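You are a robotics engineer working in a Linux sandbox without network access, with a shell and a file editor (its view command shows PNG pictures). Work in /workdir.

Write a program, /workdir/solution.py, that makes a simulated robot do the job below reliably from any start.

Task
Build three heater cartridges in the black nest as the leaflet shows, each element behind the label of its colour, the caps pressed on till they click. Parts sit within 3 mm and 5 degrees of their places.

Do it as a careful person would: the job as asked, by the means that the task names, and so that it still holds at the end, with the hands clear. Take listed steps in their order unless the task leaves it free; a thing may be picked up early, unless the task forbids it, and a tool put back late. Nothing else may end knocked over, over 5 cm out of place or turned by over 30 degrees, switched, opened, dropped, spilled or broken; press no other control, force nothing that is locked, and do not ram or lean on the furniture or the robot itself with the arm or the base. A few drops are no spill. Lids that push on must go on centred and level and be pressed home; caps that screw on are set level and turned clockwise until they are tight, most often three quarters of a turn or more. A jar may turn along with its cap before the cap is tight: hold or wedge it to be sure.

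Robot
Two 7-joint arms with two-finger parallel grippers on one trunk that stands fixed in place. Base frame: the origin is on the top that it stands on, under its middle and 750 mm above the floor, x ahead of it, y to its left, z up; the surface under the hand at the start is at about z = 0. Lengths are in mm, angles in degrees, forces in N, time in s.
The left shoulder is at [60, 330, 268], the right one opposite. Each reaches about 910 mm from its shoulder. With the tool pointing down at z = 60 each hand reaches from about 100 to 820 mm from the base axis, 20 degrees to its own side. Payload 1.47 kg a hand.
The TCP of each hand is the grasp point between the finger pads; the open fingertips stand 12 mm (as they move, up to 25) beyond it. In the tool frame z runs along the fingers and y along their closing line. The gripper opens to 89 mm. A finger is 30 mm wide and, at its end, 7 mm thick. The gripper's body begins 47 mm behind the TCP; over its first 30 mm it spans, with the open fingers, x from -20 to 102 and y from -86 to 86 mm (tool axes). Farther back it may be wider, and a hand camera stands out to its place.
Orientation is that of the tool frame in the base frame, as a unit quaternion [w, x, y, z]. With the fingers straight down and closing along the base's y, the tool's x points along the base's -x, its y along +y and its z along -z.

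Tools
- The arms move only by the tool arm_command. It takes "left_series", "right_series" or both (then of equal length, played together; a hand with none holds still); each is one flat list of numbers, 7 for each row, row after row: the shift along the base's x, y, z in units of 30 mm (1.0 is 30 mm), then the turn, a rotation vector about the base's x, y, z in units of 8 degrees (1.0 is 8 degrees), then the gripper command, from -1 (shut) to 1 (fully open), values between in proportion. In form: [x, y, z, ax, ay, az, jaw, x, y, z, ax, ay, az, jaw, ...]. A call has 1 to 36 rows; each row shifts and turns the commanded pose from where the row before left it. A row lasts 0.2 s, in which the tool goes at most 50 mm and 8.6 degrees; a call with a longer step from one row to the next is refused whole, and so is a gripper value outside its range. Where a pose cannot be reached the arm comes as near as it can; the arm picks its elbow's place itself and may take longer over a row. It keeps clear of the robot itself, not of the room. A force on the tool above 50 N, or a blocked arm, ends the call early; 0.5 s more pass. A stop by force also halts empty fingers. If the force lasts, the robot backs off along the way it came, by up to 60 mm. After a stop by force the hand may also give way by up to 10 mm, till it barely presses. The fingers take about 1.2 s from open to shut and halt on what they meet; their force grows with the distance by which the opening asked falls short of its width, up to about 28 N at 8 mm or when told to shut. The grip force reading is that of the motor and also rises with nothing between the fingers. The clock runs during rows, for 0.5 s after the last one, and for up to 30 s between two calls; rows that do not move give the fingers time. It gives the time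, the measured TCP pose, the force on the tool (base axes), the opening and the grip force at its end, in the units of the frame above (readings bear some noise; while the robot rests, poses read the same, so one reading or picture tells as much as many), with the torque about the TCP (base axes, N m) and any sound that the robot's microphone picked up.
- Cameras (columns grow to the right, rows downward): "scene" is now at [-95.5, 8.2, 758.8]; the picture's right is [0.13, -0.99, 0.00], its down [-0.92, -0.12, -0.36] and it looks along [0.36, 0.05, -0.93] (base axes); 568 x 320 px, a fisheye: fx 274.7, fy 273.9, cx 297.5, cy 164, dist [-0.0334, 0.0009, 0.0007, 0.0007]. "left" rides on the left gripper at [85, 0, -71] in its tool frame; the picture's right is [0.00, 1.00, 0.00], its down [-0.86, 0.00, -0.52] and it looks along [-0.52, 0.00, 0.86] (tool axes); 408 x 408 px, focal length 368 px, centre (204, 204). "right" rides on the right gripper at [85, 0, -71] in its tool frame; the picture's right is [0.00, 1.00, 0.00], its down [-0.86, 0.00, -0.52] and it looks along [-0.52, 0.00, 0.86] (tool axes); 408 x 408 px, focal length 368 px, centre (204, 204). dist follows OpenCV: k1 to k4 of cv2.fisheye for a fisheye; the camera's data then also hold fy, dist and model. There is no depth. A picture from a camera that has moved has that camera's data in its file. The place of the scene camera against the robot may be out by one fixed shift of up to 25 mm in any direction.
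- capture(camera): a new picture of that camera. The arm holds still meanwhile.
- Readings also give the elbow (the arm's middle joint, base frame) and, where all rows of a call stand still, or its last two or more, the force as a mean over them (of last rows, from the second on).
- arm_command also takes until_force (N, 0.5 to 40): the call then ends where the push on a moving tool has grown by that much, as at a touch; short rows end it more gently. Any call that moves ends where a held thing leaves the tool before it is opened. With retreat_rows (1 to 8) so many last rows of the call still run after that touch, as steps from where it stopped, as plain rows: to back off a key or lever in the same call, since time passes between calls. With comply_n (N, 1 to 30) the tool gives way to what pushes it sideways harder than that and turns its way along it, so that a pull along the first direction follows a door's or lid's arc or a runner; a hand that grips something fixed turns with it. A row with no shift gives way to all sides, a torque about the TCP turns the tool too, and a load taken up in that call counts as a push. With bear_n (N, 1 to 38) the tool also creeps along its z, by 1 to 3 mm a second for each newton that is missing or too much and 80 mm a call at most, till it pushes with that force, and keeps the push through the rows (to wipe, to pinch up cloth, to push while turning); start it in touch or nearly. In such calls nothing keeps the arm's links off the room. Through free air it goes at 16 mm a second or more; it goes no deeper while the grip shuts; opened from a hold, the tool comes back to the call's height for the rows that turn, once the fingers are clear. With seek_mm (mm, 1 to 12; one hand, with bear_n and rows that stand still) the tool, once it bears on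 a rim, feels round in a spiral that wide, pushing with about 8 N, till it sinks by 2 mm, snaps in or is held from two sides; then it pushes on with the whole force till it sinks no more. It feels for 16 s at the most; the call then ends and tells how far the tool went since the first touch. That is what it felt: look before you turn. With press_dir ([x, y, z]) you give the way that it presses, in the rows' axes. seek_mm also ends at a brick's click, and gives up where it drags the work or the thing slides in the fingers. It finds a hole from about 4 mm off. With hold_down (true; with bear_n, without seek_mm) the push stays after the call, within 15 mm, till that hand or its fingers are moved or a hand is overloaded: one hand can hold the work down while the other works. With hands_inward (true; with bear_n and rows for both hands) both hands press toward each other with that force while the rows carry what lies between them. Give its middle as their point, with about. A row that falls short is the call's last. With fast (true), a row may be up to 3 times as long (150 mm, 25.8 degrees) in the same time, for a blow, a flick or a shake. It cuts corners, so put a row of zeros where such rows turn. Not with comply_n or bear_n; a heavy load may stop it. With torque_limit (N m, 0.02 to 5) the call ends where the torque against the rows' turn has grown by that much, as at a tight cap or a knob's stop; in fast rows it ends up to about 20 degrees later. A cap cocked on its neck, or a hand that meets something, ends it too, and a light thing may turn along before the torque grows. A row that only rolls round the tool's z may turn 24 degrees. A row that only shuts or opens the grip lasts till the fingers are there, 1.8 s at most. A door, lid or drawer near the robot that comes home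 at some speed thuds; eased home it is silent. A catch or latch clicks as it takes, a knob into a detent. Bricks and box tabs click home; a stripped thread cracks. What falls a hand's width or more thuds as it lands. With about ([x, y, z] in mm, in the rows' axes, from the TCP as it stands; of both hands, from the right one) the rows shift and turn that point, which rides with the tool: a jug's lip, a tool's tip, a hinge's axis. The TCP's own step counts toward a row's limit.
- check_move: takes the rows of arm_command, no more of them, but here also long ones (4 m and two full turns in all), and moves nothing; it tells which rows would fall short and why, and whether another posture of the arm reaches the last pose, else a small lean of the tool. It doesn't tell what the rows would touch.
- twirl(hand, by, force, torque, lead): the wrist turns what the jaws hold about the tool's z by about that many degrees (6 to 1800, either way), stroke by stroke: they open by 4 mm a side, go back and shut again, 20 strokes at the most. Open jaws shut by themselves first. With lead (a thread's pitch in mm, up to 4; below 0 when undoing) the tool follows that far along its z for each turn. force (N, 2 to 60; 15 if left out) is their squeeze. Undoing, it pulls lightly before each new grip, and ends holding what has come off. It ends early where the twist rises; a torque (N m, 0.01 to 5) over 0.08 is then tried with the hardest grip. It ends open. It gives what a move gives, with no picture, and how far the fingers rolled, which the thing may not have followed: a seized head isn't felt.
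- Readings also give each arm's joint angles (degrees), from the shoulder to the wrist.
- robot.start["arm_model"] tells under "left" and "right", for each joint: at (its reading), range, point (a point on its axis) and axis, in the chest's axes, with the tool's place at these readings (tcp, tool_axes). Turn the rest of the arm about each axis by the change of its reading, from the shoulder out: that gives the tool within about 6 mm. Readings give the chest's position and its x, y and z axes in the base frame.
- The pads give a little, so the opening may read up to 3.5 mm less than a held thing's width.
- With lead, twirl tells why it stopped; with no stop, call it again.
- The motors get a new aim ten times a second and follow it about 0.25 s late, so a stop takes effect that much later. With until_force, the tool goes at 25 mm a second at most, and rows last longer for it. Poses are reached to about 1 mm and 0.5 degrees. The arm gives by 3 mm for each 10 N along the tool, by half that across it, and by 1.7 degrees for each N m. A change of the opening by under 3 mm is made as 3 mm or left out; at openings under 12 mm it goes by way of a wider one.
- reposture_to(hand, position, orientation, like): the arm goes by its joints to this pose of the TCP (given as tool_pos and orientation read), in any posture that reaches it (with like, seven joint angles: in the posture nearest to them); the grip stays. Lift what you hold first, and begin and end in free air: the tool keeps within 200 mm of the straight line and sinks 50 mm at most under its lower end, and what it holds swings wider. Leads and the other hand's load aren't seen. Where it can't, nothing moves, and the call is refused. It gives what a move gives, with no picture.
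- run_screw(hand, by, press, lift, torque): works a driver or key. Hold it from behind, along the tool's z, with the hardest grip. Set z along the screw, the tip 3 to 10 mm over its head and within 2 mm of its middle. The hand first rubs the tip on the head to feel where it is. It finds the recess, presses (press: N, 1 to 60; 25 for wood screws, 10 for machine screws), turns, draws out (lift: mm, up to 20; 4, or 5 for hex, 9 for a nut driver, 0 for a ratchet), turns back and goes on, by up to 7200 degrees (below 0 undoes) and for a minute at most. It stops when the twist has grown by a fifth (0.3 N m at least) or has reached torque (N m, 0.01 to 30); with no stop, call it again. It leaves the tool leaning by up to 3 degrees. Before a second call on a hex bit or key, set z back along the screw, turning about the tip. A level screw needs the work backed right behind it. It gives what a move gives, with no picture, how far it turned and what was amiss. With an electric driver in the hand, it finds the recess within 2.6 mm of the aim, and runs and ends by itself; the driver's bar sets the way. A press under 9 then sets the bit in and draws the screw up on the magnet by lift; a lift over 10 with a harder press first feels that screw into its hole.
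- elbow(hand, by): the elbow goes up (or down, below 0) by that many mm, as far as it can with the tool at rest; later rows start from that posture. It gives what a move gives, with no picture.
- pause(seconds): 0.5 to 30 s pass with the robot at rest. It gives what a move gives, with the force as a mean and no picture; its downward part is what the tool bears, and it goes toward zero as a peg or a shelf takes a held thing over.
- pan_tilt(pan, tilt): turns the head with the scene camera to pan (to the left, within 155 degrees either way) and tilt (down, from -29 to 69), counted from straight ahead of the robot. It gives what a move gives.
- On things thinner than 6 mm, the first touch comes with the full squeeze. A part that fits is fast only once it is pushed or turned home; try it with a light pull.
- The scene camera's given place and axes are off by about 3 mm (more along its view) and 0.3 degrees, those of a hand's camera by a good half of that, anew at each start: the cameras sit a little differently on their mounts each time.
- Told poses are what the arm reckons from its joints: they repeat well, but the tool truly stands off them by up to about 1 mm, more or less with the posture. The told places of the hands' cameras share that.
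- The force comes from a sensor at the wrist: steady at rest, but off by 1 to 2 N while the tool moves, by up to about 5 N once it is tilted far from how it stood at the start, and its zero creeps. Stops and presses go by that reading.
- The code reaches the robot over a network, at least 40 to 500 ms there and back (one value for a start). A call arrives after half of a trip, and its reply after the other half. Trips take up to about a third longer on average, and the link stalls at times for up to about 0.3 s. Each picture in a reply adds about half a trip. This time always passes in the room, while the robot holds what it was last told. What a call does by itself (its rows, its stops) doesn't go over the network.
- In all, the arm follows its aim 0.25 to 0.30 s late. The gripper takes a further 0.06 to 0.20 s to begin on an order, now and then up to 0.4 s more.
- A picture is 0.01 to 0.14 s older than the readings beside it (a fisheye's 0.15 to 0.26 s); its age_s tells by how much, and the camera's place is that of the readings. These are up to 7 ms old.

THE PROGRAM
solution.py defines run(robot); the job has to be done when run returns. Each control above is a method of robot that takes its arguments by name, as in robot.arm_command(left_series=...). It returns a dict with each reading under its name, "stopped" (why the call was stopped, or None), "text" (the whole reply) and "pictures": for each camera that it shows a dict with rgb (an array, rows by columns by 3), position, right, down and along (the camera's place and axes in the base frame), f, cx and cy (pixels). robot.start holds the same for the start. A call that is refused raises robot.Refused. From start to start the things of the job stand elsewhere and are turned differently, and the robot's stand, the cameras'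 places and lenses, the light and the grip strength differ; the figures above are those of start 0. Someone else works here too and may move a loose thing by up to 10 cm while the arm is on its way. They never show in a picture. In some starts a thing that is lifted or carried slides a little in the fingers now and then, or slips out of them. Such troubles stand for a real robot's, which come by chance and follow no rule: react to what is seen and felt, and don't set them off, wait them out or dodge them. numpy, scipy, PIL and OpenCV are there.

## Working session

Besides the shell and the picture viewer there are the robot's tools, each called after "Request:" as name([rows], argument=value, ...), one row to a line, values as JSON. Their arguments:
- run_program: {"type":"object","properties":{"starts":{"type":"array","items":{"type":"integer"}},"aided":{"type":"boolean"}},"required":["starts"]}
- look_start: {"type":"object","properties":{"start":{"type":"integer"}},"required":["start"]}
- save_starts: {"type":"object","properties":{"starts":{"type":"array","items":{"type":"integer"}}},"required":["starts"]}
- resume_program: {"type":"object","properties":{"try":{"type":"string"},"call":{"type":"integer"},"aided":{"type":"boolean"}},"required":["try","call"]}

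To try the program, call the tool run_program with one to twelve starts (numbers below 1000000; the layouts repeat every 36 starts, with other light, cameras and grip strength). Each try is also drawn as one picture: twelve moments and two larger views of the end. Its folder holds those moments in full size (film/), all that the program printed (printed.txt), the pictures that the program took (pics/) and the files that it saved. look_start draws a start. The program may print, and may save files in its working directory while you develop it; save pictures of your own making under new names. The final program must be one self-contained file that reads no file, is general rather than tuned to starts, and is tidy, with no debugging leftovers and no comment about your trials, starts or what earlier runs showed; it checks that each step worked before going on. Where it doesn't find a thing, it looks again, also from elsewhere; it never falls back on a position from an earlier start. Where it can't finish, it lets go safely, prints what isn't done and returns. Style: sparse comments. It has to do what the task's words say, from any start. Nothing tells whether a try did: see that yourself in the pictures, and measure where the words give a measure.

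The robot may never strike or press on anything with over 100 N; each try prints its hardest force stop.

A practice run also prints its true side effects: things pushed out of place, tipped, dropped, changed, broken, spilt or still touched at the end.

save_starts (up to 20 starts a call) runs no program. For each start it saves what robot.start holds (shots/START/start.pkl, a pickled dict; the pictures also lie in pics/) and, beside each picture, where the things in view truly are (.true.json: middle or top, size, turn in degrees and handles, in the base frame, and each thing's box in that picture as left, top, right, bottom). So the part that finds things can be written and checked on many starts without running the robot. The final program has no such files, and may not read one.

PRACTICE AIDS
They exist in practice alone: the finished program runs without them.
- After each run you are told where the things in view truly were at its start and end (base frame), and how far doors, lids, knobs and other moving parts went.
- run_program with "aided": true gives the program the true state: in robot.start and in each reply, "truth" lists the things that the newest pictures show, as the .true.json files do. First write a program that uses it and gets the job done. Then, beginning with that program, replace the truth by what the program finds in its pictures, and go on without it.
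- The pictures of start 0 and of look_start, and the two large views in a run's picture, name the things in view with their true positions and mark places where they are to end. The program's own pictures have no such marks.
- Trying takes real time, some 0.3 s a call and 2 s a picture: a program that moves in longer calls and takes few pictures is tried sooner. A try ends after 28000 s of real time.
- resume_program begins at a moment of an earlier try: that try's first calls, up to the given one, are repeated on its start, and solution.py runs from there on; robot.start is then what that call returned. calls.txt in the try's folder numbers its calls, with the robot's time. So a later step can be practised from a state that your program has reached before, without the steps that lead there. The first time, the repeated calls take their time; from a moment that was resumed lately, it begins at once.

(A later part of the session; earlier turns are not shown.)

```bash
cd /workdir; cat src/15_edges.py src/20_nest.py
```

```text
# ---------------------------------------------------------------- edge fitting

@dataclass
class Outline:
    """Model points in a thing's own axes, with the way in which their edge runs."""
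    points: np.ndarray
    runs: np.ndarray
    swell: np.ndarray

    @staticmethod
    def join(parts):
        return Outline(*(np.concatenate([getattr(p, n) for p in parts]) for n in ("points", "runs", "swell")))

    def only(self, keep):
        return Outline(self.points[keep], self.runs[keep], self.swell[keep])


def ring(radius, z, count, centre=(0.0, 0.0), swell=0.0):
    a = np.arange(count) * 2 * math.pi / count
    out = np.column_stack([np.cos(a), np.sin(a), 0 * a])
    return Outline(out * radius + [*centre, z], np.cross(UP, out), np.full(count, swell))


def rectangle(x0, x1, y0, y1, z, spacing):
    corners = np.array([[x0, y0, z], [x1, y0, z], [x1, y1, z], [x0, y1, z], [x0, y0, z]], float)
    sides = []
    for a, b in zip(corners, corners[1:]):
        s = np.arange(2.0, norm(b - a) - 1.9, spacing)[:, None]
        sides.append(Outline(a + s * unit(b - a), unit(b - a) + 0 * s, np.zeros(len(s))))
    return Outline.join(sides)


def image_normals(view, points, runs):
    pixels = view.project(points)
    along = unit(view.project(points + 0.1 * runs) - pixels)
    return pixels, np.column_stack([along[:, 1], -along[:, 0]])


def contrast(view, pixels, normals):
    """Relative change of colour across an edge at these pixels."""
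    a, b = view.sample(pixels + 0.8 * normals), view.sample(pixels - 0.8 * normals)
    return np.linalg.norm(a - b, axis=-1) / np.sqrt((a + b).mean(-1) / 2 + 20)


def find_edges(view, pixels, normals, reach):
    """The offset of the nearest clear edge along each normal, and how clear it is (0 to 1)."""
    offsets = np.arange(-reach - 0.5, reach + 0.51, 0.25)
    g = contrast(view, pixels[:, None] + offsets[:, None] * normals[:, None], normals[:, None])
    g = ndimage.gaussian_filter1d(g, 1.5, axis=1, mode="nearest")
    mid = g[:, 1:-1]
    peaks = np.where((mid >= g[:, :-2]) & (mid > g[:, 2:]), mid, 0)
    k = np.argmax(np.minimum(peaks, 4 + 0.1 * peaks) / (1 + (offsets[1:-1] / reach) ** 2), axis=1)
    i = np.arange(len(k))
    left, top, right = g[i, k], g[i, k + 1], g[i, k + 2]
    found = offsets[k + 1] + 0.125 * np.clip((right - left) / (2 * top - left - right + 1e-6), -1, 1)
    return found, np.clip((peaks[i, k] - 0.4) / 1.2, 0, 1) * view.shows(pixels, reach + 1)


def fit_edges(model, start, spread, reaches):
    """Fits parameters to edges; model(x) gives (view, points, runs, swell) for each picture.

    The parameters are held to zero with the given spreads. Returns them with the
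    share of the visible model points that lie on an edge.
    """
    x, spread, share = np.array(start, float), np.array(spread, float), 0.0
    for reach in reaches:
        aims = []
        for view, points, runs, _ in model(x):
            pixels, normals = image_normals(view, points, runs)
            found, weight = find_edges(view, pixels, normals, reach)
            aims.append((pixels + found[:, None] * normals, normals, weight, view.shows(pixels, reach + 1)))
        weight, shown = (np.concatenate([aim[k] for aim in aims]) for k in (2, 3))

        def misses(v):
            return np.concatenate([((view.project(points) - aim[0]) * aim[1]).sum(1) + swell
                                   for (view, points, _, swell), aim in zip(model(v), aims)])

        for _ in range(4):
            miss = misses(x)
            slopes = np.column_stack([(misses(x + d) - miss) / 0.01 for d in 0.01 * np.eye(len(x))])
            w = weight / (1 + (miss / (0.25 * reach)) ** 2)
            x -= np.linalg.solve((slopes.T * w) @ slopes + np.diag(1 / spread ** 2),
                                 (slopes.T * w) @ miss + x / spread ** 2)
        share = float(np.sum((np.abs(misses(x)) < 0.8) * np.minimum(2 * weight, 1)) / max(shown.sum(), 1))
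    return x, share


def best_shift(view, points, runs, shifts):
    """The shift among those given that lays the points on the strongest edges."""
    _, normals = image_normals(view, points, runs)
    pixels = view.project(points + shifts[:, None])
    strength = np.minimum(contrast(view, pixels, normals[None]), 3) * view.shows(pixels)
    return shifts[np.argmax(strength.mean(1))]


def shift_grid(reach, step, first=(1, 0, 0), second=(0, 1, 0)):
    s = np.arange(-reach, reach + 1e-6, step)
    return np.array([a * np.array(first) + b * np.array(second) for a in s for b in s if a * a + b * b <= reach ** 2 * 1.1])


# ---------------------------------------------------------------- the nest

NEST_TOP, PITCH, SOCKET_R = 24.0, 62.0, 16.5
NEST_FRONT, NEST_BACK, NEST_HALF = -39.85, 27.7, 94.7
LABEL_X, LABEL_HALF = -30.0, (7.2, 23.2)
FLOOR, RIM, STEM_TIP = 6.0, 58.0, 76.0   # heights of a socket's floor, a barrel's rim, an element's tip


@dataclass
class Nest:
    centre: np.ndarray
    yaw: float
    colours: tuple

    def point(self, x, y, z=0.0):
        """Nest coordinates (from the middle socket's rim; labels at -x) to the base frame."""
        x, y, z = (np.asarray(v, float)[..., None] for v in (x, y, z))
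        return self.centre + x * heading(self.yaw) + y * heading(self.yaw + 90) + z * UP

    def socket(self, i):
        return self.point(0, (i - 1) * PITCH)

    def box(self, xs, ys, zs):
        return self.point(*np.reshape(np.meshgrid(xs, ys, zs), (3, -1)))

    def beside(self, points):
        """How far points lie outside the block, seen from above; below zero over it."""
        local = (points - self.point((NEST_FRONT + NEST_BACK) / 2, 0)) @ turn([0, 0, self.yaw])
        out = np.abs(local[..., :2]) - ((NEST_BACK - NEST_FRONT) / 2, NEST_HALF)
        return np.linalg.norm(np.maximum(out, 0), axis=-1) + np.minimum(out.max(-1), 0)


def nest_likeness(view, nest):
    def share(mask, x, y, z=0.0):
        pixels = view.project(nest.point(*np.meshgrid(x, y), z))
        return float(np.mean(view.sample(pixels, mask.astype(np.float32)) * view.shows(pixels)))

    t = view.tints
    labels = [share(t[c], LABEL_X + np.arange(-5, 6, 2.5), (i - 1) * PITCH + np.arange(-20, 21, 4))
              for i, c in enumerate(nest.colours)]
    along = np.arange(-85, 86, 10)
    body = share(~t["table"] & (t["light"] < 130), np.arange(-15, 24, 6), along)
    around = share(t["table"], [-70, 60], along, -NEST_TOP)
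    return min(np.mean(labels) / 0.7, 1) * body * min(around / 0.7, 1)


def find_nest(views):
    """Looks for three coloured labels in a row on a dark block."""
    best, best_score = None, 0.5
    for view in views:
        spots = []
        for colour in COLOURS:
            mask = cv2.morphologyEx(view.tints[colour].astype(np.uint8), cv2.MORPH_CLOSE, np.ones((3, 3)))
            _, _, stats, centres = cv2.connectedComponentsWithStats(mask)
            places = view.on_plane(centres[1:], NEST_TOP)
            spots.append([(colour, p) for p, area in zip(places, stats[1:, 4])
                          if 80 < area / view.scale(p) ** 2 < 1200 and norm(p) < 700])
        for trio in itertools.product(*spots):
            for a, b, c in itertools.permutations(trio):
                if abs(norm(c[1] - a[1]) - 2 * PITCH) > 16 or norm((a[1] + c[1]) / 2 - b[1]) > 12:
                    continue
                yaw = bearing(c[1] - a[1]) - 90
                nest = Nest((a[1] + b[1] + c[1]) / 3 - LABEL_X * heading(yaw), yaw, (a[0], b[0], c[0]))
                score = nest_likeness(view, nest) * (0.8 if view.camera == "scene" else 1)
                if score > best_score:
                    best, best_score = nest, score
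    return best


def nest_outline():
    parts = [rectangle(NEST_FRONT, NEST_BACK, -NEST_HALF, NEST_HALF, 0.0, 5.0)]
    for y in (-PITCH, 0.0, PITCH):
        parts.append(ring(SOCKET_R, 0.0, 36, (0.0, y)))
        parts.append(rectangle(LABEL_X - LABEL_HALF[0], LABEL_X + LABEL_HALF[0],
                               y - LABEL_HALF[1], y + LABEL_HALF[1], 0.5, 3.0))
    return Outline.join(parts)


def calibrate(views, nest):
    """Finds a hand camera's mounting error and the nest from pictures at several wrist angles."""
    outline = nest_outline()
    axes = turn([0, 0, nest.yaw])
    spread = np.array([3, 3, 3, 0.3, 0.3, 0.3, 20, 20, 0.02, 0.02, 3])

    def model(x):
        r = turn(x[8:11]) @ axes
        points = nest.centre + [x[6], x[7], 0] + outline.points @ r.T
        return [(view.correct(x[:6]), points, outline.runs @ r.T, 0.0) for view in views]

    seen = [view.project(points + best_shift(view, points, runs, shift_grid(16, 1)))[::9]
            for view, points, runs, _ in model(np.zeros(11))]

    def misses(x):
        return np.concatenate([0.1 * (m[0].project(m[1][::9]) - s).ravel() for m, s in zip(model(x), seen)] + [x / spread])

    x, share = fit_edges(model, least_squares(misses, np.zeros(11)).x, spread, (5, 4, 3, 2, 1.5))
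    return x[:6], Nest(nest.centre + [x[6], x[7], 0], nest.yaw + x[10], nest.colours), share
```

```bash
cd /workdir; cat src/30_parts.py
```

```text
# ---------------------------------------------------------------- the parts

@dataclass(frozen=True)
class Shape:
    solids: tuple     # convex pieces, each a tuple of (radius, height) circles
    marks: tuple      # (radius, height) circles that show on the top face
    radius: float
    height: float
    grip_width: float
    mouth: int = 0    # which end of a cup is open: 1 for the top, -1 for the foot


def chamfered(radius, low, high, edge):
    return (radius - edge, low), (radius, low + edge), (radius, high - edge), (radius - edge, high)


ELEMENT = Shape((chamfered(12.0, 0, 4, 0.7), chamfered(4.0, 4, 66, 0.9)), (), 12.0, 66.0, 8.0)
SHAPES = {
    "barrel": Shape((chamfered(16.0, 0, 52, 0.8),), ((13.4, 51.6),), 16.0, 52.0, 32.0, 1),
    "wick": Shape((chamfered(12.4, 0, 40, 0.8),), ((4.5, 39.2),), 12.4, 40.0, 24.8),
    "seal": Shape((chamfered(12.4, 0, 8, 0.6),), ((4.4, 7.3),), 12.4, 8.0, 24.8),
    "cap": Shape((chamfered(19.4, 0, 16, 0.1),), ((4.6, 16.0), (19.3, 16.0)), 19.4, 16.0, 38.8, -1),
    "red": ELEMENT, "yellow": ELEMENT, "blue": ELEMENT}


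@dataclass(eq=False)
class Part:
    kind: str
    foot: np.ndarray
    axis: np.ndarray
    score: float = 0.0
    squash: np.ndarray = 0.0   # strain of a soft part in a grip, as a matrix

    @property
    def shape(self):
        return SHAPES[self.kind]

    def point(self, height):
        return self.foot + height * self.axis

    @property
    def middle(self):
        return self.point(self.shape.height / 2)

    @property
    def top(self):
        return self.point(self.shape.height)

    @property
    def stance(self):
        return "upright" if self.axis[2] > 0.7 else "inverted" if self.axis[2] < -0.7 else "lying"

    @property
    def axes(self):
        x = unit(np.cross(self.axis, [0, 1, 0] if abs(self.axis[1]) < 0.9 else [1, 0, 0]))
        return (np.eye(3) - self.squash) @ np.column_stack([x, np.cross(self.axis, x), self.axis])

    def moved(self, shift, rotvec=(0, 0, 0)):
        axis = turn(rotvec) @ self.axis
        return replace(self, foot=self.middle + shift - axis * self.shape.height / 2, axis=axis)

    def flipped(self):
        return replace(self, foot=self.top, axis=-self.axis)

    def from_tool(self, at, axes):
        return replace(self, foot=at + axes @ self.foot, axis=axes @ self.axis)

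    def in_tool(self, at, axes):
        return replace(self, foot=(self.foot - at) @ axes, axis=self.axis @ axes)

    def surface(self):
        local = np.concatenate([ring(r, z, 16).points for solid in self.shape.solids for r, z in solid])
        return self.foot + local @ self.axes.T

    def hulls(self, view, count=48):
        """For each convex piece, the corners of its silhouette: in the part's axes, and as pixels."""
        result = []
        for solid in self.shape.solids:
            local = np.concatenate([ring(r, z, count).points for r, z in solid])
            pixels = view.project(self.foot + local @ self.axes.T)
            order = cv2.convexHull(pixels.astype(np.float32), returnPoints=False).ravel()
            result.append((local[order], pixels[order].astype(np.float32)))
        return result

    def outline(self, view, lowest=-1.0):
        hulls, parts = self.hulls(view), []
        for k, (local, pixels) in enumerate(hulls):
            ends = np.roll(local, -1, 0)
            length = np.linalg.norm(np.roll(pixels, -1, 0) - pixels, axis=1)
            way = np.concatenate([[0], np.cumsum(length)])
            s = np.linspace(0, way[-1], int(np.clip(way[-1] / 2.5, 24, 140)), endpoint=False)
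            i = np.searchsorted(way, s, side="right") - 1
            points = local[i] + (ends - local)[i] * ((s - way[i]) / length[i])[:, None]
            at = view.project(self.foot + points @ self.axes.T)
            keep = points[:, 2] > lowest
            for _, other in hulls[:k] + hulls[k + 1:]:
                keep &= np.array([cv2.pointPolygonTest(other, (float(u), float(v)), True) < -1.5 for u, v in at])
            parts.append(Outline(points, unit(ends - local)[i], np.ones(len(i))).only(keep))
        if unit(view.place - self.top) @ self.axis > 0.25:
            parts += [ring(r, z, int(np.clip(2 * r * view.scale(self.top), 12, 60))) for r, z in self.shape.marks]
        return Outline.join(parts)

    def silhouette(self, view, corner, size):
        mask = np.zeros(size, np.uint8)
        for _, pixels in self.hulls(view, 16):
            cv2.fillConvexPoly(mask, np.round((pixels - corner) * 16).astype(np.int32), 1, shift=4)
        return mask > 0


def level_ground(points):
    return np.zeros(np.shape(points)[:-1])


def resting(kind, middle, yaw=None, ground=level_ground):
    """A part at rest with its middle over a point: upright, or lying with its top toward yaw."""
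    shape = SHAPES[kind]
    if yaw is None:
        return Part(kind, at_height(middle, ground(middle)), UP)
    s = np.linspace(2, shape.height - 2, 16) - shape.height / 2
    radius = np.where(s == s[0], shape.radius, shape.grip_width / 2)
    i, k = (v.ravel() for v in np.meshgrid(range(6), range(7, 16)))
    cos = 1.0
    for _ in range(2):
        # it lies on the two supports, one each side of its weight, that hold it highest
        z = ground(middle + np.outer(cos * s, heading(yaw))) + cos * radius
        slopes = np.clip((z[k] - z[i]) / (s[k] - s[i]), -0.65, 0.65)
        best = np.argmax(z[i] + slopes * (s[6] - s[i]))
        sin, cos = slopes[best], math.sqrt(1 - slopes[best] ** 2)
    axis = cos * heading(yaw) + sin * UP
    return Part(kind, at_height(middle, z[i[best]] - sin * s[i[best]]) - axis * shape.height / 2, axis)


def refine(view, part, shifts, turns=(), search=0.0, lowest=-1.0, reaches=(3.5, 2.5, 1.5)):
    """Lays a part's outline on the picture's edges.

    shifts and turns list the directions in which it is free, each scaled by how far it may be off.
    """
    if search:
        outline = part.outline(view, lowest)
        grid = shift_grid(search, max(0.7, 1.1 / view.scale(part.top)), unit(shifts[0]), unit(shifts[1]))
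        part = part.moved(best_shift(view, part.foot + outline.points @ part.axes.T, outline.runs @ part.axes.T, grid))
    outline = part.outline(view, lowest)
    points, runs = part.foot + outline.points @ part.axes.T - part.middle, outline.runs @ part.axes.T
    free = np.zeros((len(shifts) + len(turns), 6))
    free[:len(shifts), :3] = np.reshape(shifts, (-1, 3))
    free[len(shifts):, 3:] = np.reshape(turns, (-1, 3))

    def model(x):
        change = x[1:] @ free
        r = turn(change[3:])
        return [(view, part.middle + change[:3] + points @ r.T, runs @ r.T, 0.15 * x[0] * outline.swell)]

    x, share = fit_edges(model, np.zeros(1 + len(free)), np.full(1 + len(free), 3.0), reaches)
    change = x[1:] @ free
    return replace(part.moved(change[:3], change[3:]), score=share)


LEVEL = ((3.0, 0.0, 0.0), (0.0, 3.0, 0.0))


def refine_resting(view, part, search=0.0):
    turns = [8 * UP, 2 * np.cross(part.axis, UP) * (abs(part.axis[2]) > 0.2)] if part.stance == "lying" else []
    return refine(view, part, LEVEL, turns, search)


def shows_end(view, part):
    return abs(unit(view.place - part.middle) @ part.axis) > 0.3 and view.scale(part.middle) > 0.8


def as_before(view, part, earlier):
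    """Keeps the way in which a part was thought to point, unless the picture tells it."""
    told = part.kind in COLOURS or (part.shape.mouth and shows_end(view, part))
    return part.flipped() if not told and part.kind == earlier.kind and part.axis @ earlier.axis < -0.7 else part


def right_way_round(view, part):
    """Flips a barrel or cap if need be: an open end is darker inside than on its rim."""
    shape, facing = part.shape, unit(view.place - part.middle) @ part.axis
    if not shape.mouth or not shows_end(view, part):
        return part
    rings = [ring(shape.radius - inset, shape.height * (facing > 0), 36).points for inset in (1.5, 5.5)]
    rim, inside = (view.sample(view.project(part.foot + points @ part.axes.T)).mean(-1) + 5 for points in rings)
    is_open = np.median(rim / inside) > 1.2
    log("mouth", part.kind, part.stance, round(facing, 2), round(float(np.median(rim / inside)), 2))
    return part if is_open == (facing * shape.mouth > 0) else part.flipped()


def colour_match(view, part, inside):
    """How well the pixels of a blob suit a kind of part (0 to 1)."""
    t = view.tints
    shares = {c: float(np.mean(t[c][inside])) for c in COLOURS}
    if part.kind in COLOURS:
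        return min(shares[part.kind] / 0.3, 1.0)
    if max(shares.values()) > 0.15:
        return 0.0
    light = t["light"][inside]
    lit = (light > np.percentile(light, 35)) & (light <= max(np.percentile(light, 50), 235))
    cream = float(np.median((t["gb"] - t["gr"])[inside][lit])) if lit.any() else 0.0
    bright = np.percentile(light, 85) / np.median(t["light"][t["table"]])
    warm = float(np.clip((cream - 0.04) / 0.1, 0, 1))
    match = 0.6 + 0.4 * (warm if part.kind == "wick" else 1 - warm)
    if part.kind == "cap":
        return match * float(np.interp(bright, [0.6, 0.9, 2.4, 3.2], [0.3, 1, 1, 0.7]))
    return match * float(np.interp(bright, [1.0, 1.7], [0.3, 1]))


def read_blob(view, inside, hidden, ground):
    """The part that best explains a blob, given as rows and columns; upright unless the ground is given."""
    pixels = np.column_stack(inside[::-1]).astype(float)
    corner = pixels.min(0) - 40
    size = tuple((pixels.max(0) - corner + 41).astype(int)[::-1])
    blob = np.zeros(size, bool)
    blob[tuple((pixels - corner).astype(int).T[::-1])] = True
    left, top = corner.astype(int) + 40
    shown = ~np.pad(hidden, 40, constant_values=True)[top:top + size[0], left:left + size[1]]

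    def overlap(part):
        mask = part.silhouette(view, corner, size)
        return np.sum(mask & blob) / (np.sum((mask & shown) | blob) + 0.3 * np.sum(mask & ~shown))

    def centred(kind, z, yaw, ground):
        part = resting(kind, view.on_plane(pixels.mean(0), z), yaw, ground)
        for _ in range(3):
            rows, columns = np.nonzero(part.silhouette(view, corner, size) & shown)
            if len(rows):
                here, there = view.on_plane([corner + [columns.mean(), rows.mean()], pixels.mean(0)], part.middle[2])
                part = resting(kind, part.middle + there - here, yaw, ground)
        return part

    spot, levels, guesses = view.on_plane(pixels.mean(0), NEST_TOP), [(0.0, level_ground, 1.0)], []
    if ground is not None and ground(spot + shift_grid(50, 10)).any():
        levels += [(z, ground, 0.95) for z in (0.0, NEST_TOP, RIM)]
    for kind, shape in SHAPES.items():
        match = colour_match(view, resting(kind, spot), inside)
        stances = [(None, 1.0)]
        if ground is not None:
            prior = 0.93 if shape.height > shape.radius else 0.75
            stances += [(yaw, prior) for yaw in range(0, 360 if kind in COLOURS else 180, 12)]
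        for z, support, likely in levels if match > 0.35 else []:
            parts = [(centred(kind, z + shape.height / 3, yaw, support), prior) for yaw, prior in stances[:1 if z == RIM else None]]
            if ground is not None:
                parts = [(p, prior) for p, prior in parts if p.middle[2] > ground(p.middle)]
            guesses += sorted(((overlap(p), match * prior * likely, p) for p, prior in parts), key=lambda g: -g[0])[:3]
    best = None
    for fit, match, part in sorted(guesses, key=lambda g: -g[0] * g[1])[:3 + len(levels)]:
        if fit > 0.45:
            part = refine_resting(view, part)
            part.score = match * overlap(part) * (0.35 + 0.65 * part.score)
            best = part if best is None or part.score > best.score else best
    return right_way_round(view, best) if ground is not None and best is not None else best


def on_table(p):
    return -200 < p[0] < 720 and abs(p[1]) < 560


def detect(view, background, hidden, ground=None):
    """The loose parts that stand out against the background in one picture, outside the hidden mask."""
    standing_out = ndimage.binary_opening(~background & ~hidden, np.ones((2, 2)))
    bridges = cv2.morphologyEx(standing_out.astype(np.uint8), cv2.MORPH_CLOSE, np.ones((15, 15))) & hidden
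    labels, _ = ndimage.label(standing_out | (bridges > 0) & (ground is not None), np.ones((3, 3)))
    found = []
    for k, box in enumerate(ndimage.find_objects(labels)):
        rows, columns = np.nonzero(ndimage.binary_fill_holes(labels[box] == k + 1) & ~hidden[box])
        inside = (rows + box[0].start, columns + box[1].start)
        pixels = np.column_stack(inside[::-1])
        if len(pixels) > 20 and view.shows(pixels).all():
            spot = view.on_plane(pixels.mean(0), 15.0)
            if 200 < len(pixels) / view.scale(spot) ** 2 < 4500 and on_table(spot):
                found.append(read_blob(view, inside, hidden, ground))
    return [part for part in found if part is not None and part.score > 0.35]
```

```bash
cd /workdir; cat src/35_hand.py src/37_bench.py
```

```text
# ---------------------------------------------------------------- the hand's shape

FULL_OPENING = 89.0
FINGER = ((0.0, 7.5), (32.0, 13.0), (55.0, 36.0), (72.0, 42.0))   # distance from the tip, thickness


def tip_depth(opening):
    """How far the fingertips stand beyond the TCP; they move on a linkage."""
    return math.sqrt(55.0 ** 2 - ((opening - 17.0) / 2) ** 2) - 29.8


def finger_points(opening, side):
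    return np.array([[x, side * (opening / 2 + share * np.interp(back, *zip(*FINGER))), tip_depth(opening) - back]
                     for back in range(0, 73, 8) for x in (-15, -7.5, 0, 7.5, 15) for share in (0, 0.5, 1)])


def hand_points(opening):
    """Points on the fingers, the gripper's body, its camera and the wrist, in the tool's axes."""
    body = [[x, y, -47] for x in range(-20, 21, 10) for y in range(-50, 51, 10)]
    camera = [[x, y, z] for x in range(30, 103, 12) for y in range(-24, 25, 12) for z in (-47, -77)]
    wrist = [ring(48, z, 20).points for z in range(-77, -300, -30)]
    return np.concatenate([finger_points(opening, 1), finger_points(opening, -1), body, camera, *wrist])


def tool_axes(yaw, lean=0.0):
    """Fingers down, camera on the side that yaw points to; lean tips the wrist to that side."""
    x, y = heading(yaw), heading(yaw - 90)
    return turn(-lean * y) @ np.column_stack([x, y, -UP])


@dataclass
class Pose:
    at: np.ndarray
    yaw: float
    lean: float = 0.0

    @staticmethod
    def of(at, axes):
        yaw = bearing(axes[:, 1]) + 90
        return Pose(np.array(at), yaw, math.degrees(math.atan2(-axes[:, 2] @ heading(yaw), -axes[2, 2])))

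    @property
    def axes(self):
        return tool_axes(self.yaw, self.lean)

    def moved(self, shift):
        return replace(self, at=self.at + shift)


# ---------------------------------------------------------------- what is on the table

CELL, CORNER, CELLS = 5.0, np.array([-200.0, -700.0]), (193, 281)
LOW, TALL, SLOPE = 102.0, 285.0, 0.45   # above a carton's height there is only the leaflet, which leans back
WALL_Y, BACK_X = -525.0, 600.0   # till the side and back walls have been seen
POST = ((0, 0, 56, 0, 62), (-5, 0, 36, 0, 900), (40, 0, 34, 125, 168))
BASE_KEEP_OUT = 73.0
STOCK = {"barrel": 3, "wick": 3, "seal": 3, "cap": 3, "red": 1, "yellow": 1, "blue": 1}


def painted(view, things, margin=2):
    """A mask of convex things, each given by its points."""
    mask = np.zeros(view.size[::-1], np.uint8)
    for points in things:
        points = points[(points - view.place) @ view.axes[2] > 15]
        if len(points) > 2:
            pixels = np.clip(view.project(points), -20000, 20000).astype(np.float32)
            cv2.fillConvexPoly(mask, np.round(cv2.convexHull(pixels)).astype(np.int32), 1)
    return ndimage.binary_dilation(mask, iterations=margin)


def drum(x, y, radius, low, high):
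    return np.concatenate([ring(radius, z, 20, (x, y)).points for z in np.linspace(low, high, 2 + int(abs(high - low) / 40))])


def behind_hand(view):
    """Where the fingers and what they hold show in a hand camera's picture."""
    things = [finger_points(view.opening, side) for side in (1, -1)]
    if view.held is not None:
        things += np.split(view.held.surface(), len(view.held.shape.solids))
    return painted(view, [view.tool_at + points @ view.tool_axes.T for points in things], 5)


class Bench:
    """The nest, the loose parts and the tall things, as far as they have been seen."""

    def __init__(self, shoulders):
        self.shoulders, self.nest, self.wall, self.back = shoulders, None, WALL_Y, BACK_X
        self.parts, self.built = [], [[], [], []]
        self.upset = False   # whether parts may have fallen
        self.cells = np.dstack([np.moveaxis(np.indices(CELLS), 0, -1) * CELL + CORNER, np.zeros(CELLS)])
        self.bare = np.zeros(CELLS, bool)
        self.room = 380.0 - self.cells[..., 0]

    def robot_drums(self):
        """Upright cylinders (x, y, radius, low, high) for the post and the arms' bases."""
        return list(POST) + [(*s[:2], r, 0, z) for s in self.shoulders for r, z in ((63, 12), (48, 150))]

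    def stack_drums(self):
        layers = ((17, 0, RIM + 0.5), (5.5, RIM, STEM_TIP + 1), (17, 0, RIM), (13, RIM, 63), (20.4, 50, 67.5))
        return [(*self.nest.socket(i)[:2], *layer) for i in range(3) for layer in layers[:len(self.built[i])]]

    def ground(self, points):
        """The height at which things come to rest."""
        z = NEST_TOP * (self.nest.beside(points) < 0)
        for i in range(3):
            apart = np.linalg.norm((points - self.nest.socket(i))[..., :2], axis=-1)
            z = np.where(apart < 16, RIM, z) if self.built[i] else np.where(apart < 4, FLOOR, z)
        return z

    def drums(self, skip=()):
        drums = list(POST) + [(*s[:2], BASE_KEEP_OUT, 0, 150) for s in self.shoulders] + self.stack_drums()
        if self.nest is not None:
            drums += [(*self.nest.point(-6, y)[:2], 18, 0, 9) for y in (-108, 108)]
        for part in self.parts:
            if all(norm(part.middle - other.middle) > 1 for other in skip):
                radius, height = part.shape.radius, part.shape.height
                if part.stance == "lying":
                    drums += [(x, y, radius, 0, z + radius) for x, y, z in map(part.point, np.linspace(4, height - 4, 4))]
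                else:
                    drums.append((*part.foot[:2], radius, 0, part.middle[2] + height / 2))
        return np.array(drums, float)

    def clearance(self, points, skip=()):
        """How far the points keep from everything but the table top and the skipped parts."""
        def distance(out, over):
            return (np.hypot(np.maximum(out, 0), np.maximum(over, 0)) + np.minimum(np.maximum(out, over), 0)).min()

        x, y, radius, low, high = self.drums(skip).T
        z = points[:, 2]
        near = distance(np.hypot(points[:, :1] - x, points[:, 1:2] - y) - radius,
                        np.maximum(z[:, None] - high, np.where(low > 0, low, -99) - z[:, None]))
        if self.nest is not None:
            near = min(near, distance(self.nest.beside(points) - 1, z - NEST_TOP))
        spots = points[:, :2] - np.outer(SLOPE * z * (z > LOW), (1, 0))
        room = ndimage.map_coordinates(self.room, ((spots - CORNER) / CELL).T, order=1, mode="nearest")
        tall = np.maximum(room - 12, z - TALL).min()
        return float(min(near, tall, points[:, 1].min() - self.wall, self.back - points[:, 0].max()))

    def room_at(self, points, pose, skip=()):
        return self.clearance(pose.at + points @ pose.axes.T, skip)

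    def masks(self, view):
        """The background of a picture, and where the fingers, the robot and the nest's load hide it."""
        nest, t = self.nest, view.tints
        block = painted(view, [nest.box((NEST_FRONT - 2, NEST_BACK + 2), (-NEST_HALF - 2, NEST_HALF + 2), (1, -NEST_TOP)),
                               nest.box((-23, 11), (-123, 123), (-17, -NEST_TOP))])
        things = [drum(x, y, radius + 2, low, min(high + 1, view.place[2] - 30)) for x, y, radius, low, high in self.robot_drums()]
        things += [drum(*stack) for stack in self.stack_drums()]
        things += [nest.box(LABEL_X + LABEL_HALF[0] * np.array([-1, 1]), y + LABEL_HALF[1] * np.array([-1, 1]), 0)
                   for y in (-PITCH, 0, PITCH)]
        hidden = painted(view, things) | behind_hand(view)
        if not self.upset or np.sum(block & ~hidden) < 500:
            return t["table"], hidden | block
        dark = t["light"] < 1.6 * np.percentile(t["light"][block & ~hidden], 60)
        return t["table"] | (block & dark & ~(t["red"] | t["yellow"] | t["blue"])), hidden

    def wanted(self, kind):
        return STOCK[kind] - sum(stack.count(kind) for stack in self.built)

    def loose(self, kind):
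        sure = [p for p in self.parts if p.kind == kind and p.score > 0.42]
        return sorted(sure, key=lambda p: -p.score)[:self.wanted(kind)]

    def missing(self):
        return [kind for kind in STOCK if len(self.loose(kind)) < self.wanted(kind)]

    def near(self, point, reach):
        return sorted((p for p in self.parts if norm((p.middle - point)[:2]) < reach), key=lambda p: norm(p.middle - point))

    def forget(self, point, reach):
        self.parts = [p for p in self.parts if norm((p.middle - point)[:2]) >= reach]

    def observe(self, view):
        """Brings the parts and the map of bare table up to date."""
        table = view.tints["table"].astype(np.float32)

        def green(points):
            pixels = view.project(points)
            return view.sample(pixels, table) * view.shows(pixels) * ((points - view.place) @ view.axes[2] > 20)

        self.bare |= green(self.cells) > 0.9
        self.parts = [p for p in self.parts if np.mean(green(p.middle + shift_grid(7, 3.5))) < 0.85]
        background, hidden = self.masks(view)
        self.enter(view, detect(view, background, hidden, self.ground if self.upset else None))
        if self.upset and self.missing():
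            # parts that touch one another show one by one
            known = [points for p in self.parts for points in np.split(p.surface(), len(p.shape.solids))]
            self.enter(view, detect(view, background, hidden | painted(view, known, 3), self.ground))
        self.map_tall_things()

    def enter(self, view, parts):
        for part in parts:
            if self.on_fixture(part):
                continue
            part.score *= float(np.interp(view.scale(part.middle), [0.5, 1.0, 1.6], [0.7, 0.9, 1.0]))
            rivals = [p for p in self.parts if norm((p.middle - part.middle)[:2]) < 0.8 * (p.shape.radius + part.shape.radius)]
            if all(p.score < part.score + 0.05 for p in rivals):
                part = as_before(view, part, rivals[0]) if rivals else part
                self.parts = [p for p in self.parts if p not in rivals] + [part]

    def on_fixture(self, part):
        ears = [(*self.nest.point(-6, y)[:2], 11, 0, 9) for y in (-108, 108)]
        return part.middle[2] < self.ground(part.middle) or any(
            low == 0 and part.middle[2] < high and norm(part.middle[:2] - (x, y)) < radius + 4
            for x, y, radius, low, high in self.robot_drums() + ears)

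    def map_tall_things(self):
        """Wide patches that never showed bare table are taken to be tall: the leaflet, a carton, a wall."""
        x, y = self.cells[..., 0], self.cells[..., 1]
        if self.bare.sum() > 5000:
            self.wall = min(y[0, self.bare.sum(0) > 20].min(), -500.0)
            self.back = max(x[self.bare.sum(1) > 20, 0].max(), self.nest.centre[0] + 250)
        unseen = ~self.bare & ((x > self.nest.centre[0] + 70) | (np.abs(y) > 500))
        unseen = ndimage.binary_opening(np.pad(unseen, 6, mode="edge"), np.ones((11, 11)))[6:-6, 6:-6]
        self.room = CELL * (ndimage.distance_transform_edt(~unseen) - ndimage.distance_transform_edt(unseen))
```

```bash
cd /workdir; cat src/40_arm.py; cat dev/dbg.py
```

```text
# ---------------------------------------------------------------- arms

ROW_MM, ROW_DEG = 20.0, 6.0
ELBOW_RADIUS, ELBOW_REACH, WRIST_RADIUS = 48.0, 105.0, 95.0


class Chain:
    """One arm's kinematics."""

    def __init__(self, model, chest):
        self.zero, self.limits = np.array(model["at"], float), np.array(model["range"], float)
        self.points, self.spins = np.array(model["point"]) + chest, unit(model["axis"])
        self.tcp, self.axes = np.array(model["tcp"]) + chest, np.array(model["tool_axes"]).T
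        self.shoulder = self.points[0]
        self.side = float(np.sign(self.shoulder[1]))
        self.wall = WALL_Y

    def forward(self, joints):
        """The TCP, the tool's axes, and a point and a direction for each joint."""
        r, t, points, spins = np.eye(3), np.zeros(3), [], []
        for point, spin, angle in zip(self.points, self.spins, joints - self.zero):
            points.append(r @ point + t)
            spins.append(r @ spin)
            m = turn(spin * angle)
            t, r = t + r @ (point - m @ point), r @ m
        return r @ self.tcp + t, r @ self.axes, np.array(points), np.array(spins)

    def solve(self, pose, joints):
        ease, axes = np.array([1, 1, 0.1, 1, 0.6, 1, 1]), pose.axes
        for _ in range(25):
            at, now, points, spins = self.forward(joints)
            miss = np.concatenate([pose.at - at, 200 * cv2.Rodrigues(axes @ now.T)[0].ravel()])
            if norm(miss) < 0.5:
                return joints if np.all(np.abs(joints - self.limits.mean(1)) < np.ptp(self.limits, axis=1) / 2 - 2) else None
            slopes = np.vstack([np.cross(spins, at - points).T, 200 * spins.T]) * ease
            step = ease * (slopes.T @ np.linalg.solve(slopes @ slopes.T + 25 * np.eye(6), miss))
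            joints = joints + np.degrees(step * min(1, 0.4 / np.abs(step).max()))
        return None

    def wall_gap(self, joints):
        """How far the elbow, a drum along its joint's axis, and the wrist keep from the side wall."""
        _, _, points, spins = self.forward(joints)
        along = min(abs(spins[3, 1]), 1.0)
        elbow = points[3, 1] - ELBOW_REACH * along - ELBOW_RADIUS * math.sqrt(1 - along ** 2)
        return min(elbow, points[4, 1] - WRIST_RADIUS) - self.wall

    def posture(self, pose):
        """Joint angles for a pose, with the elbow upright and clear of the wall; or None."""
        way = bearing(pose.at - 200 * pose.axes[:, 2] - self.shoulder)
        joints = self.solve(pose, np.array([-self.side * way, -10, 0, 140, 0, 50, self.side * wrap(pose.yaw - way)]))
        return joints if joints is not None and joints[5] > -10 and self.wall_gap(joints) > 18 else None


class Arm:
    """One hand: its commanded pose, its camera and what it holds."""

    def __init__(self, robot, name):
        self.robot, self.name, self.reading = robot, name, robot.start
        self.chain = Chain(robot.start["arm_model"][name], np.array(robot.start["chest position"]))
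        self.at, self.axes = self.measured()
        self.asked = self.opening
        first = View(robot.start["pictures"][name], name)
        self.camera_at = (first.told_place - self.at) @ self.axes
        self.camera_axes = first.told_axes @ self.axes
        self.mount, self.drift = np.zeros(6), np.zeros(3)
        self.held = self.held_as_seen = None
        self.parked = self.clicked = False

    def read(self, what):
        return self.reading[f"{self.name}_{what}"]

    @property
    def opening(self):
        return self.read("opening")

    @property
    def joints(self):
        return np.array(self.read("joint angles"), float)

    def measured(self):
        w, x, y, z = self.read("orientation")
        return np.array(self.read("tool_pos"), float), Rotation.from_quat([x, y, z, w]).as_matrix()

    @property
    def pose(self):
        return Pose.of(self.at, self.axes)

    @property
    def load(self):
        """The held part in the base frame."""
        return self.held.from_tool(*self.measured())

    @property
    def tips_height(self):
        return self.measured()[0][2] - tip_depth(self.opening)

    @property
    def grips(self):
        return self.opening > self.asked + 0.3

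    def around(self, radius, way, z, yaw=0.0, lean=0.0):
        """A pose given from the shoulder; yaw counts from the way to it."""
        return Pose(at_height(self.chain.shoulder + radius * heading(way), z), way + yaw, lean)

    def outline(self):
        points = hand_points(max(self.opening, self.asked))
        return points if self.held is None else np.concatenate([points, self.held.surface()])

    def rows(self, path, step=ROW_MM):
        rows, at, axes = [], self.at, self.axes
        jaw = 2 * np.clip(self.asked / FULL_OPENING, 0, 1) - 1
        for pose in path:
            shift, rotvec = pose.at - at, turn_between(axes, pose.axes)
            n = max(1, math.ceil(max(norm(shift) / step, norm(rotvec) / ROW_DEG)))
            rows += [[*(shift / n / 30), *(rotvec / n / 8), jaw]] * n
            at, axes = pose.at, pose.axes
        return rows

    def series(self, rows):
        return {f"{self.name}_series": [float(v) for row in rows for v in row]}

    def take(self, reading):
        """Takes in a reading; returns whether the hand is where it was sent."""
        self.reading, self.parked = reading, False
        at, axes = self.measured()
        arrived = not reading["stopped"] and norm(at - self.at) < 4 and norm(turn_between(axes, self.axes)) < 2
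        log(self.name, "at", at, "err", at - self.at, "F", self.read("force"), "w", self.opening, self.read("grip_force"), "t", reading["t"], "gap", round(self.chain.wall_gap(self.joints)), extra(reading))
        if not arrived:
            self.at, self.axes = at, axes
        sounds = " ".join(line for line in reading["text"].splitlines() if line.startswith("heard"))
        self.clicked |= "snap" in sounds or "click" in sounds
        if self.held is not None and ("left the tool" in str(reading["stopped"]) or not self.grips):
            raise Dropped(self)
        return arrived

    def send(self, rows, **options):
        for i in range(0, len(rows), 36):
            reading = self.robot.arm_command(**self.series(rows[i:i + 36]), **options)
            for row in rows[i:i + 36]:
                self.at = self.at + 30 * np.array(row[:3])
                self.axes = turn(8 * np.array(row[3:6])) @ self.axes
            if not self.take(reading):
                return False
        return True

    def follow(self, *path, step=ROW_MM, rest=0, **options):
        return self.send(self.rows(list(path) + [path[-1]] * rest, step), **options)

    def rise(self, z):
        for _ in range(3):
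            if self.at[2] < z - 1:
                self.follow(self.pose.moved((z - self.at[2]) * UP))

    def bear(self, force, **options):
        """Pushes along the fingers with a steady force."""
        self.follow(self.pose, rest=5, bear_n=force, **options)
        self.at = self.measured()[0]

    def can_follow(self, *path):
        text = self.robot.check_move(**self.series(self.rows(path, 40.0)))["text"]
        log("check", text[:300]) if "fall short" in text else 0
        return "fall short" not in text

    def grip(self, opening):
        self.asked = opening
        self.send([[0.0] * 6 + self.rows([self.pose])[0][6:]])

    def swing(self, pose, joints):
        """Goes to a pose by the joints; returns whether it got there, or None if that is refused."""
        x, y, z, w = Rotation.from_matrix(pose.axes).as_quat()
        try:
            reading = self.robot.reposture_to(hand=self.name, position=pose.at.tolist(),
                                              orientation=[w, x, y, z], like=joints.tolist())
        except self.robot.Refused as refusal:
            log("refused", pose, joints, str(refusal)[:300])
            return None
        self.at, self.axes = pose.at.copy(), pose.axes
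        log("swing", np.round(joints), np.round(reading[self.name + "_joint angles"] - joints))
        return self.take(reading)

    def look(self):
        view = View(self.robot.capture(camera=self.name)["pictures"][self.name], self.name)
        view.opening, view.held, view.read_pose = self.opening, self.held, self.measured()
        keep(self.locate(view))
        return self.locate(view)

    def locate(self, view):
        view.drift = self.drift
        view.tool_axes = view.told_axes.T @ self.camera_axes
        view.tool_at = view.told_place - self.drift - view.tool_axes @ self.camera_at
        return view.correct(self.mount)

    def match_camera(self, views):
        """Finds how the camera's told poses lie against the hand's, from pictures at several wrist angles."""
        self.camera_axes = Rotation.from_matrix([v.told_axes @ v.read_pose[1] for v in views]).mean().as_matrix()
        slopes = np.vstack([np.hstack([v.told_axes.T @ self.camera_axes, np.eye(3)[:, :2]]) for v in views])
        x = np.linalg.lstsq(slopes, np.concatenate([v.told_place - v.read_pose[0] for v in views]), rcond=None)[0]
        self.camera_at, self.drift = x[:3], at_height(x[3:], 0)
        for view in views:
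            self.locate(view)




import pickle, time as _time, traceback
np.set_printoptions(suppress=True, linewidth=250, precision=2)
_LOG = []
_N = [0]
_T0 = _time.time()
def log(*a):
    with open("log.txt", "a") as f:
        f.write(" ".join(str(round(x, 2)) if isinstance(x, float) else str(x) for x in a) + "\n")
def extra(reading):
    lines = [l for l in reading["text"].split("\n") if not l.startswith(("t:", "left_", "right_", "chest", "head", "left joints", "right joints"))]
    return " | ".join(l[:150].replace("the force on the tool changed by as much as was asked; the commanded pose now lies on the row's line, as far along as the", "TOUCH") for l in lines)
def keep(view):
    _N[0] += 1
    log("PIC", _N[0], view.camera)
    h = view.held
    with open("views.pkl", "ab") as f:
        pickle.dump(dict(n=_N[0], place=view.told_place, mount=(view.place, view.axes), drift=view.drift, read_pose=view.read_pose, tool_at=view.tool_at, tool_axes=view.tool_axes, opening=view.opening,
                         held=None if h is None else (h.kind, h.foot.copy(), h.axis.copy())), f)
_run = run
def run(robot):
    try:
        _run(robot)
    except Exception:
        log(traceback.format_exc()); print(traceback.format_exc()[-700:])
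    log("real", _time.time() - _T0)
```

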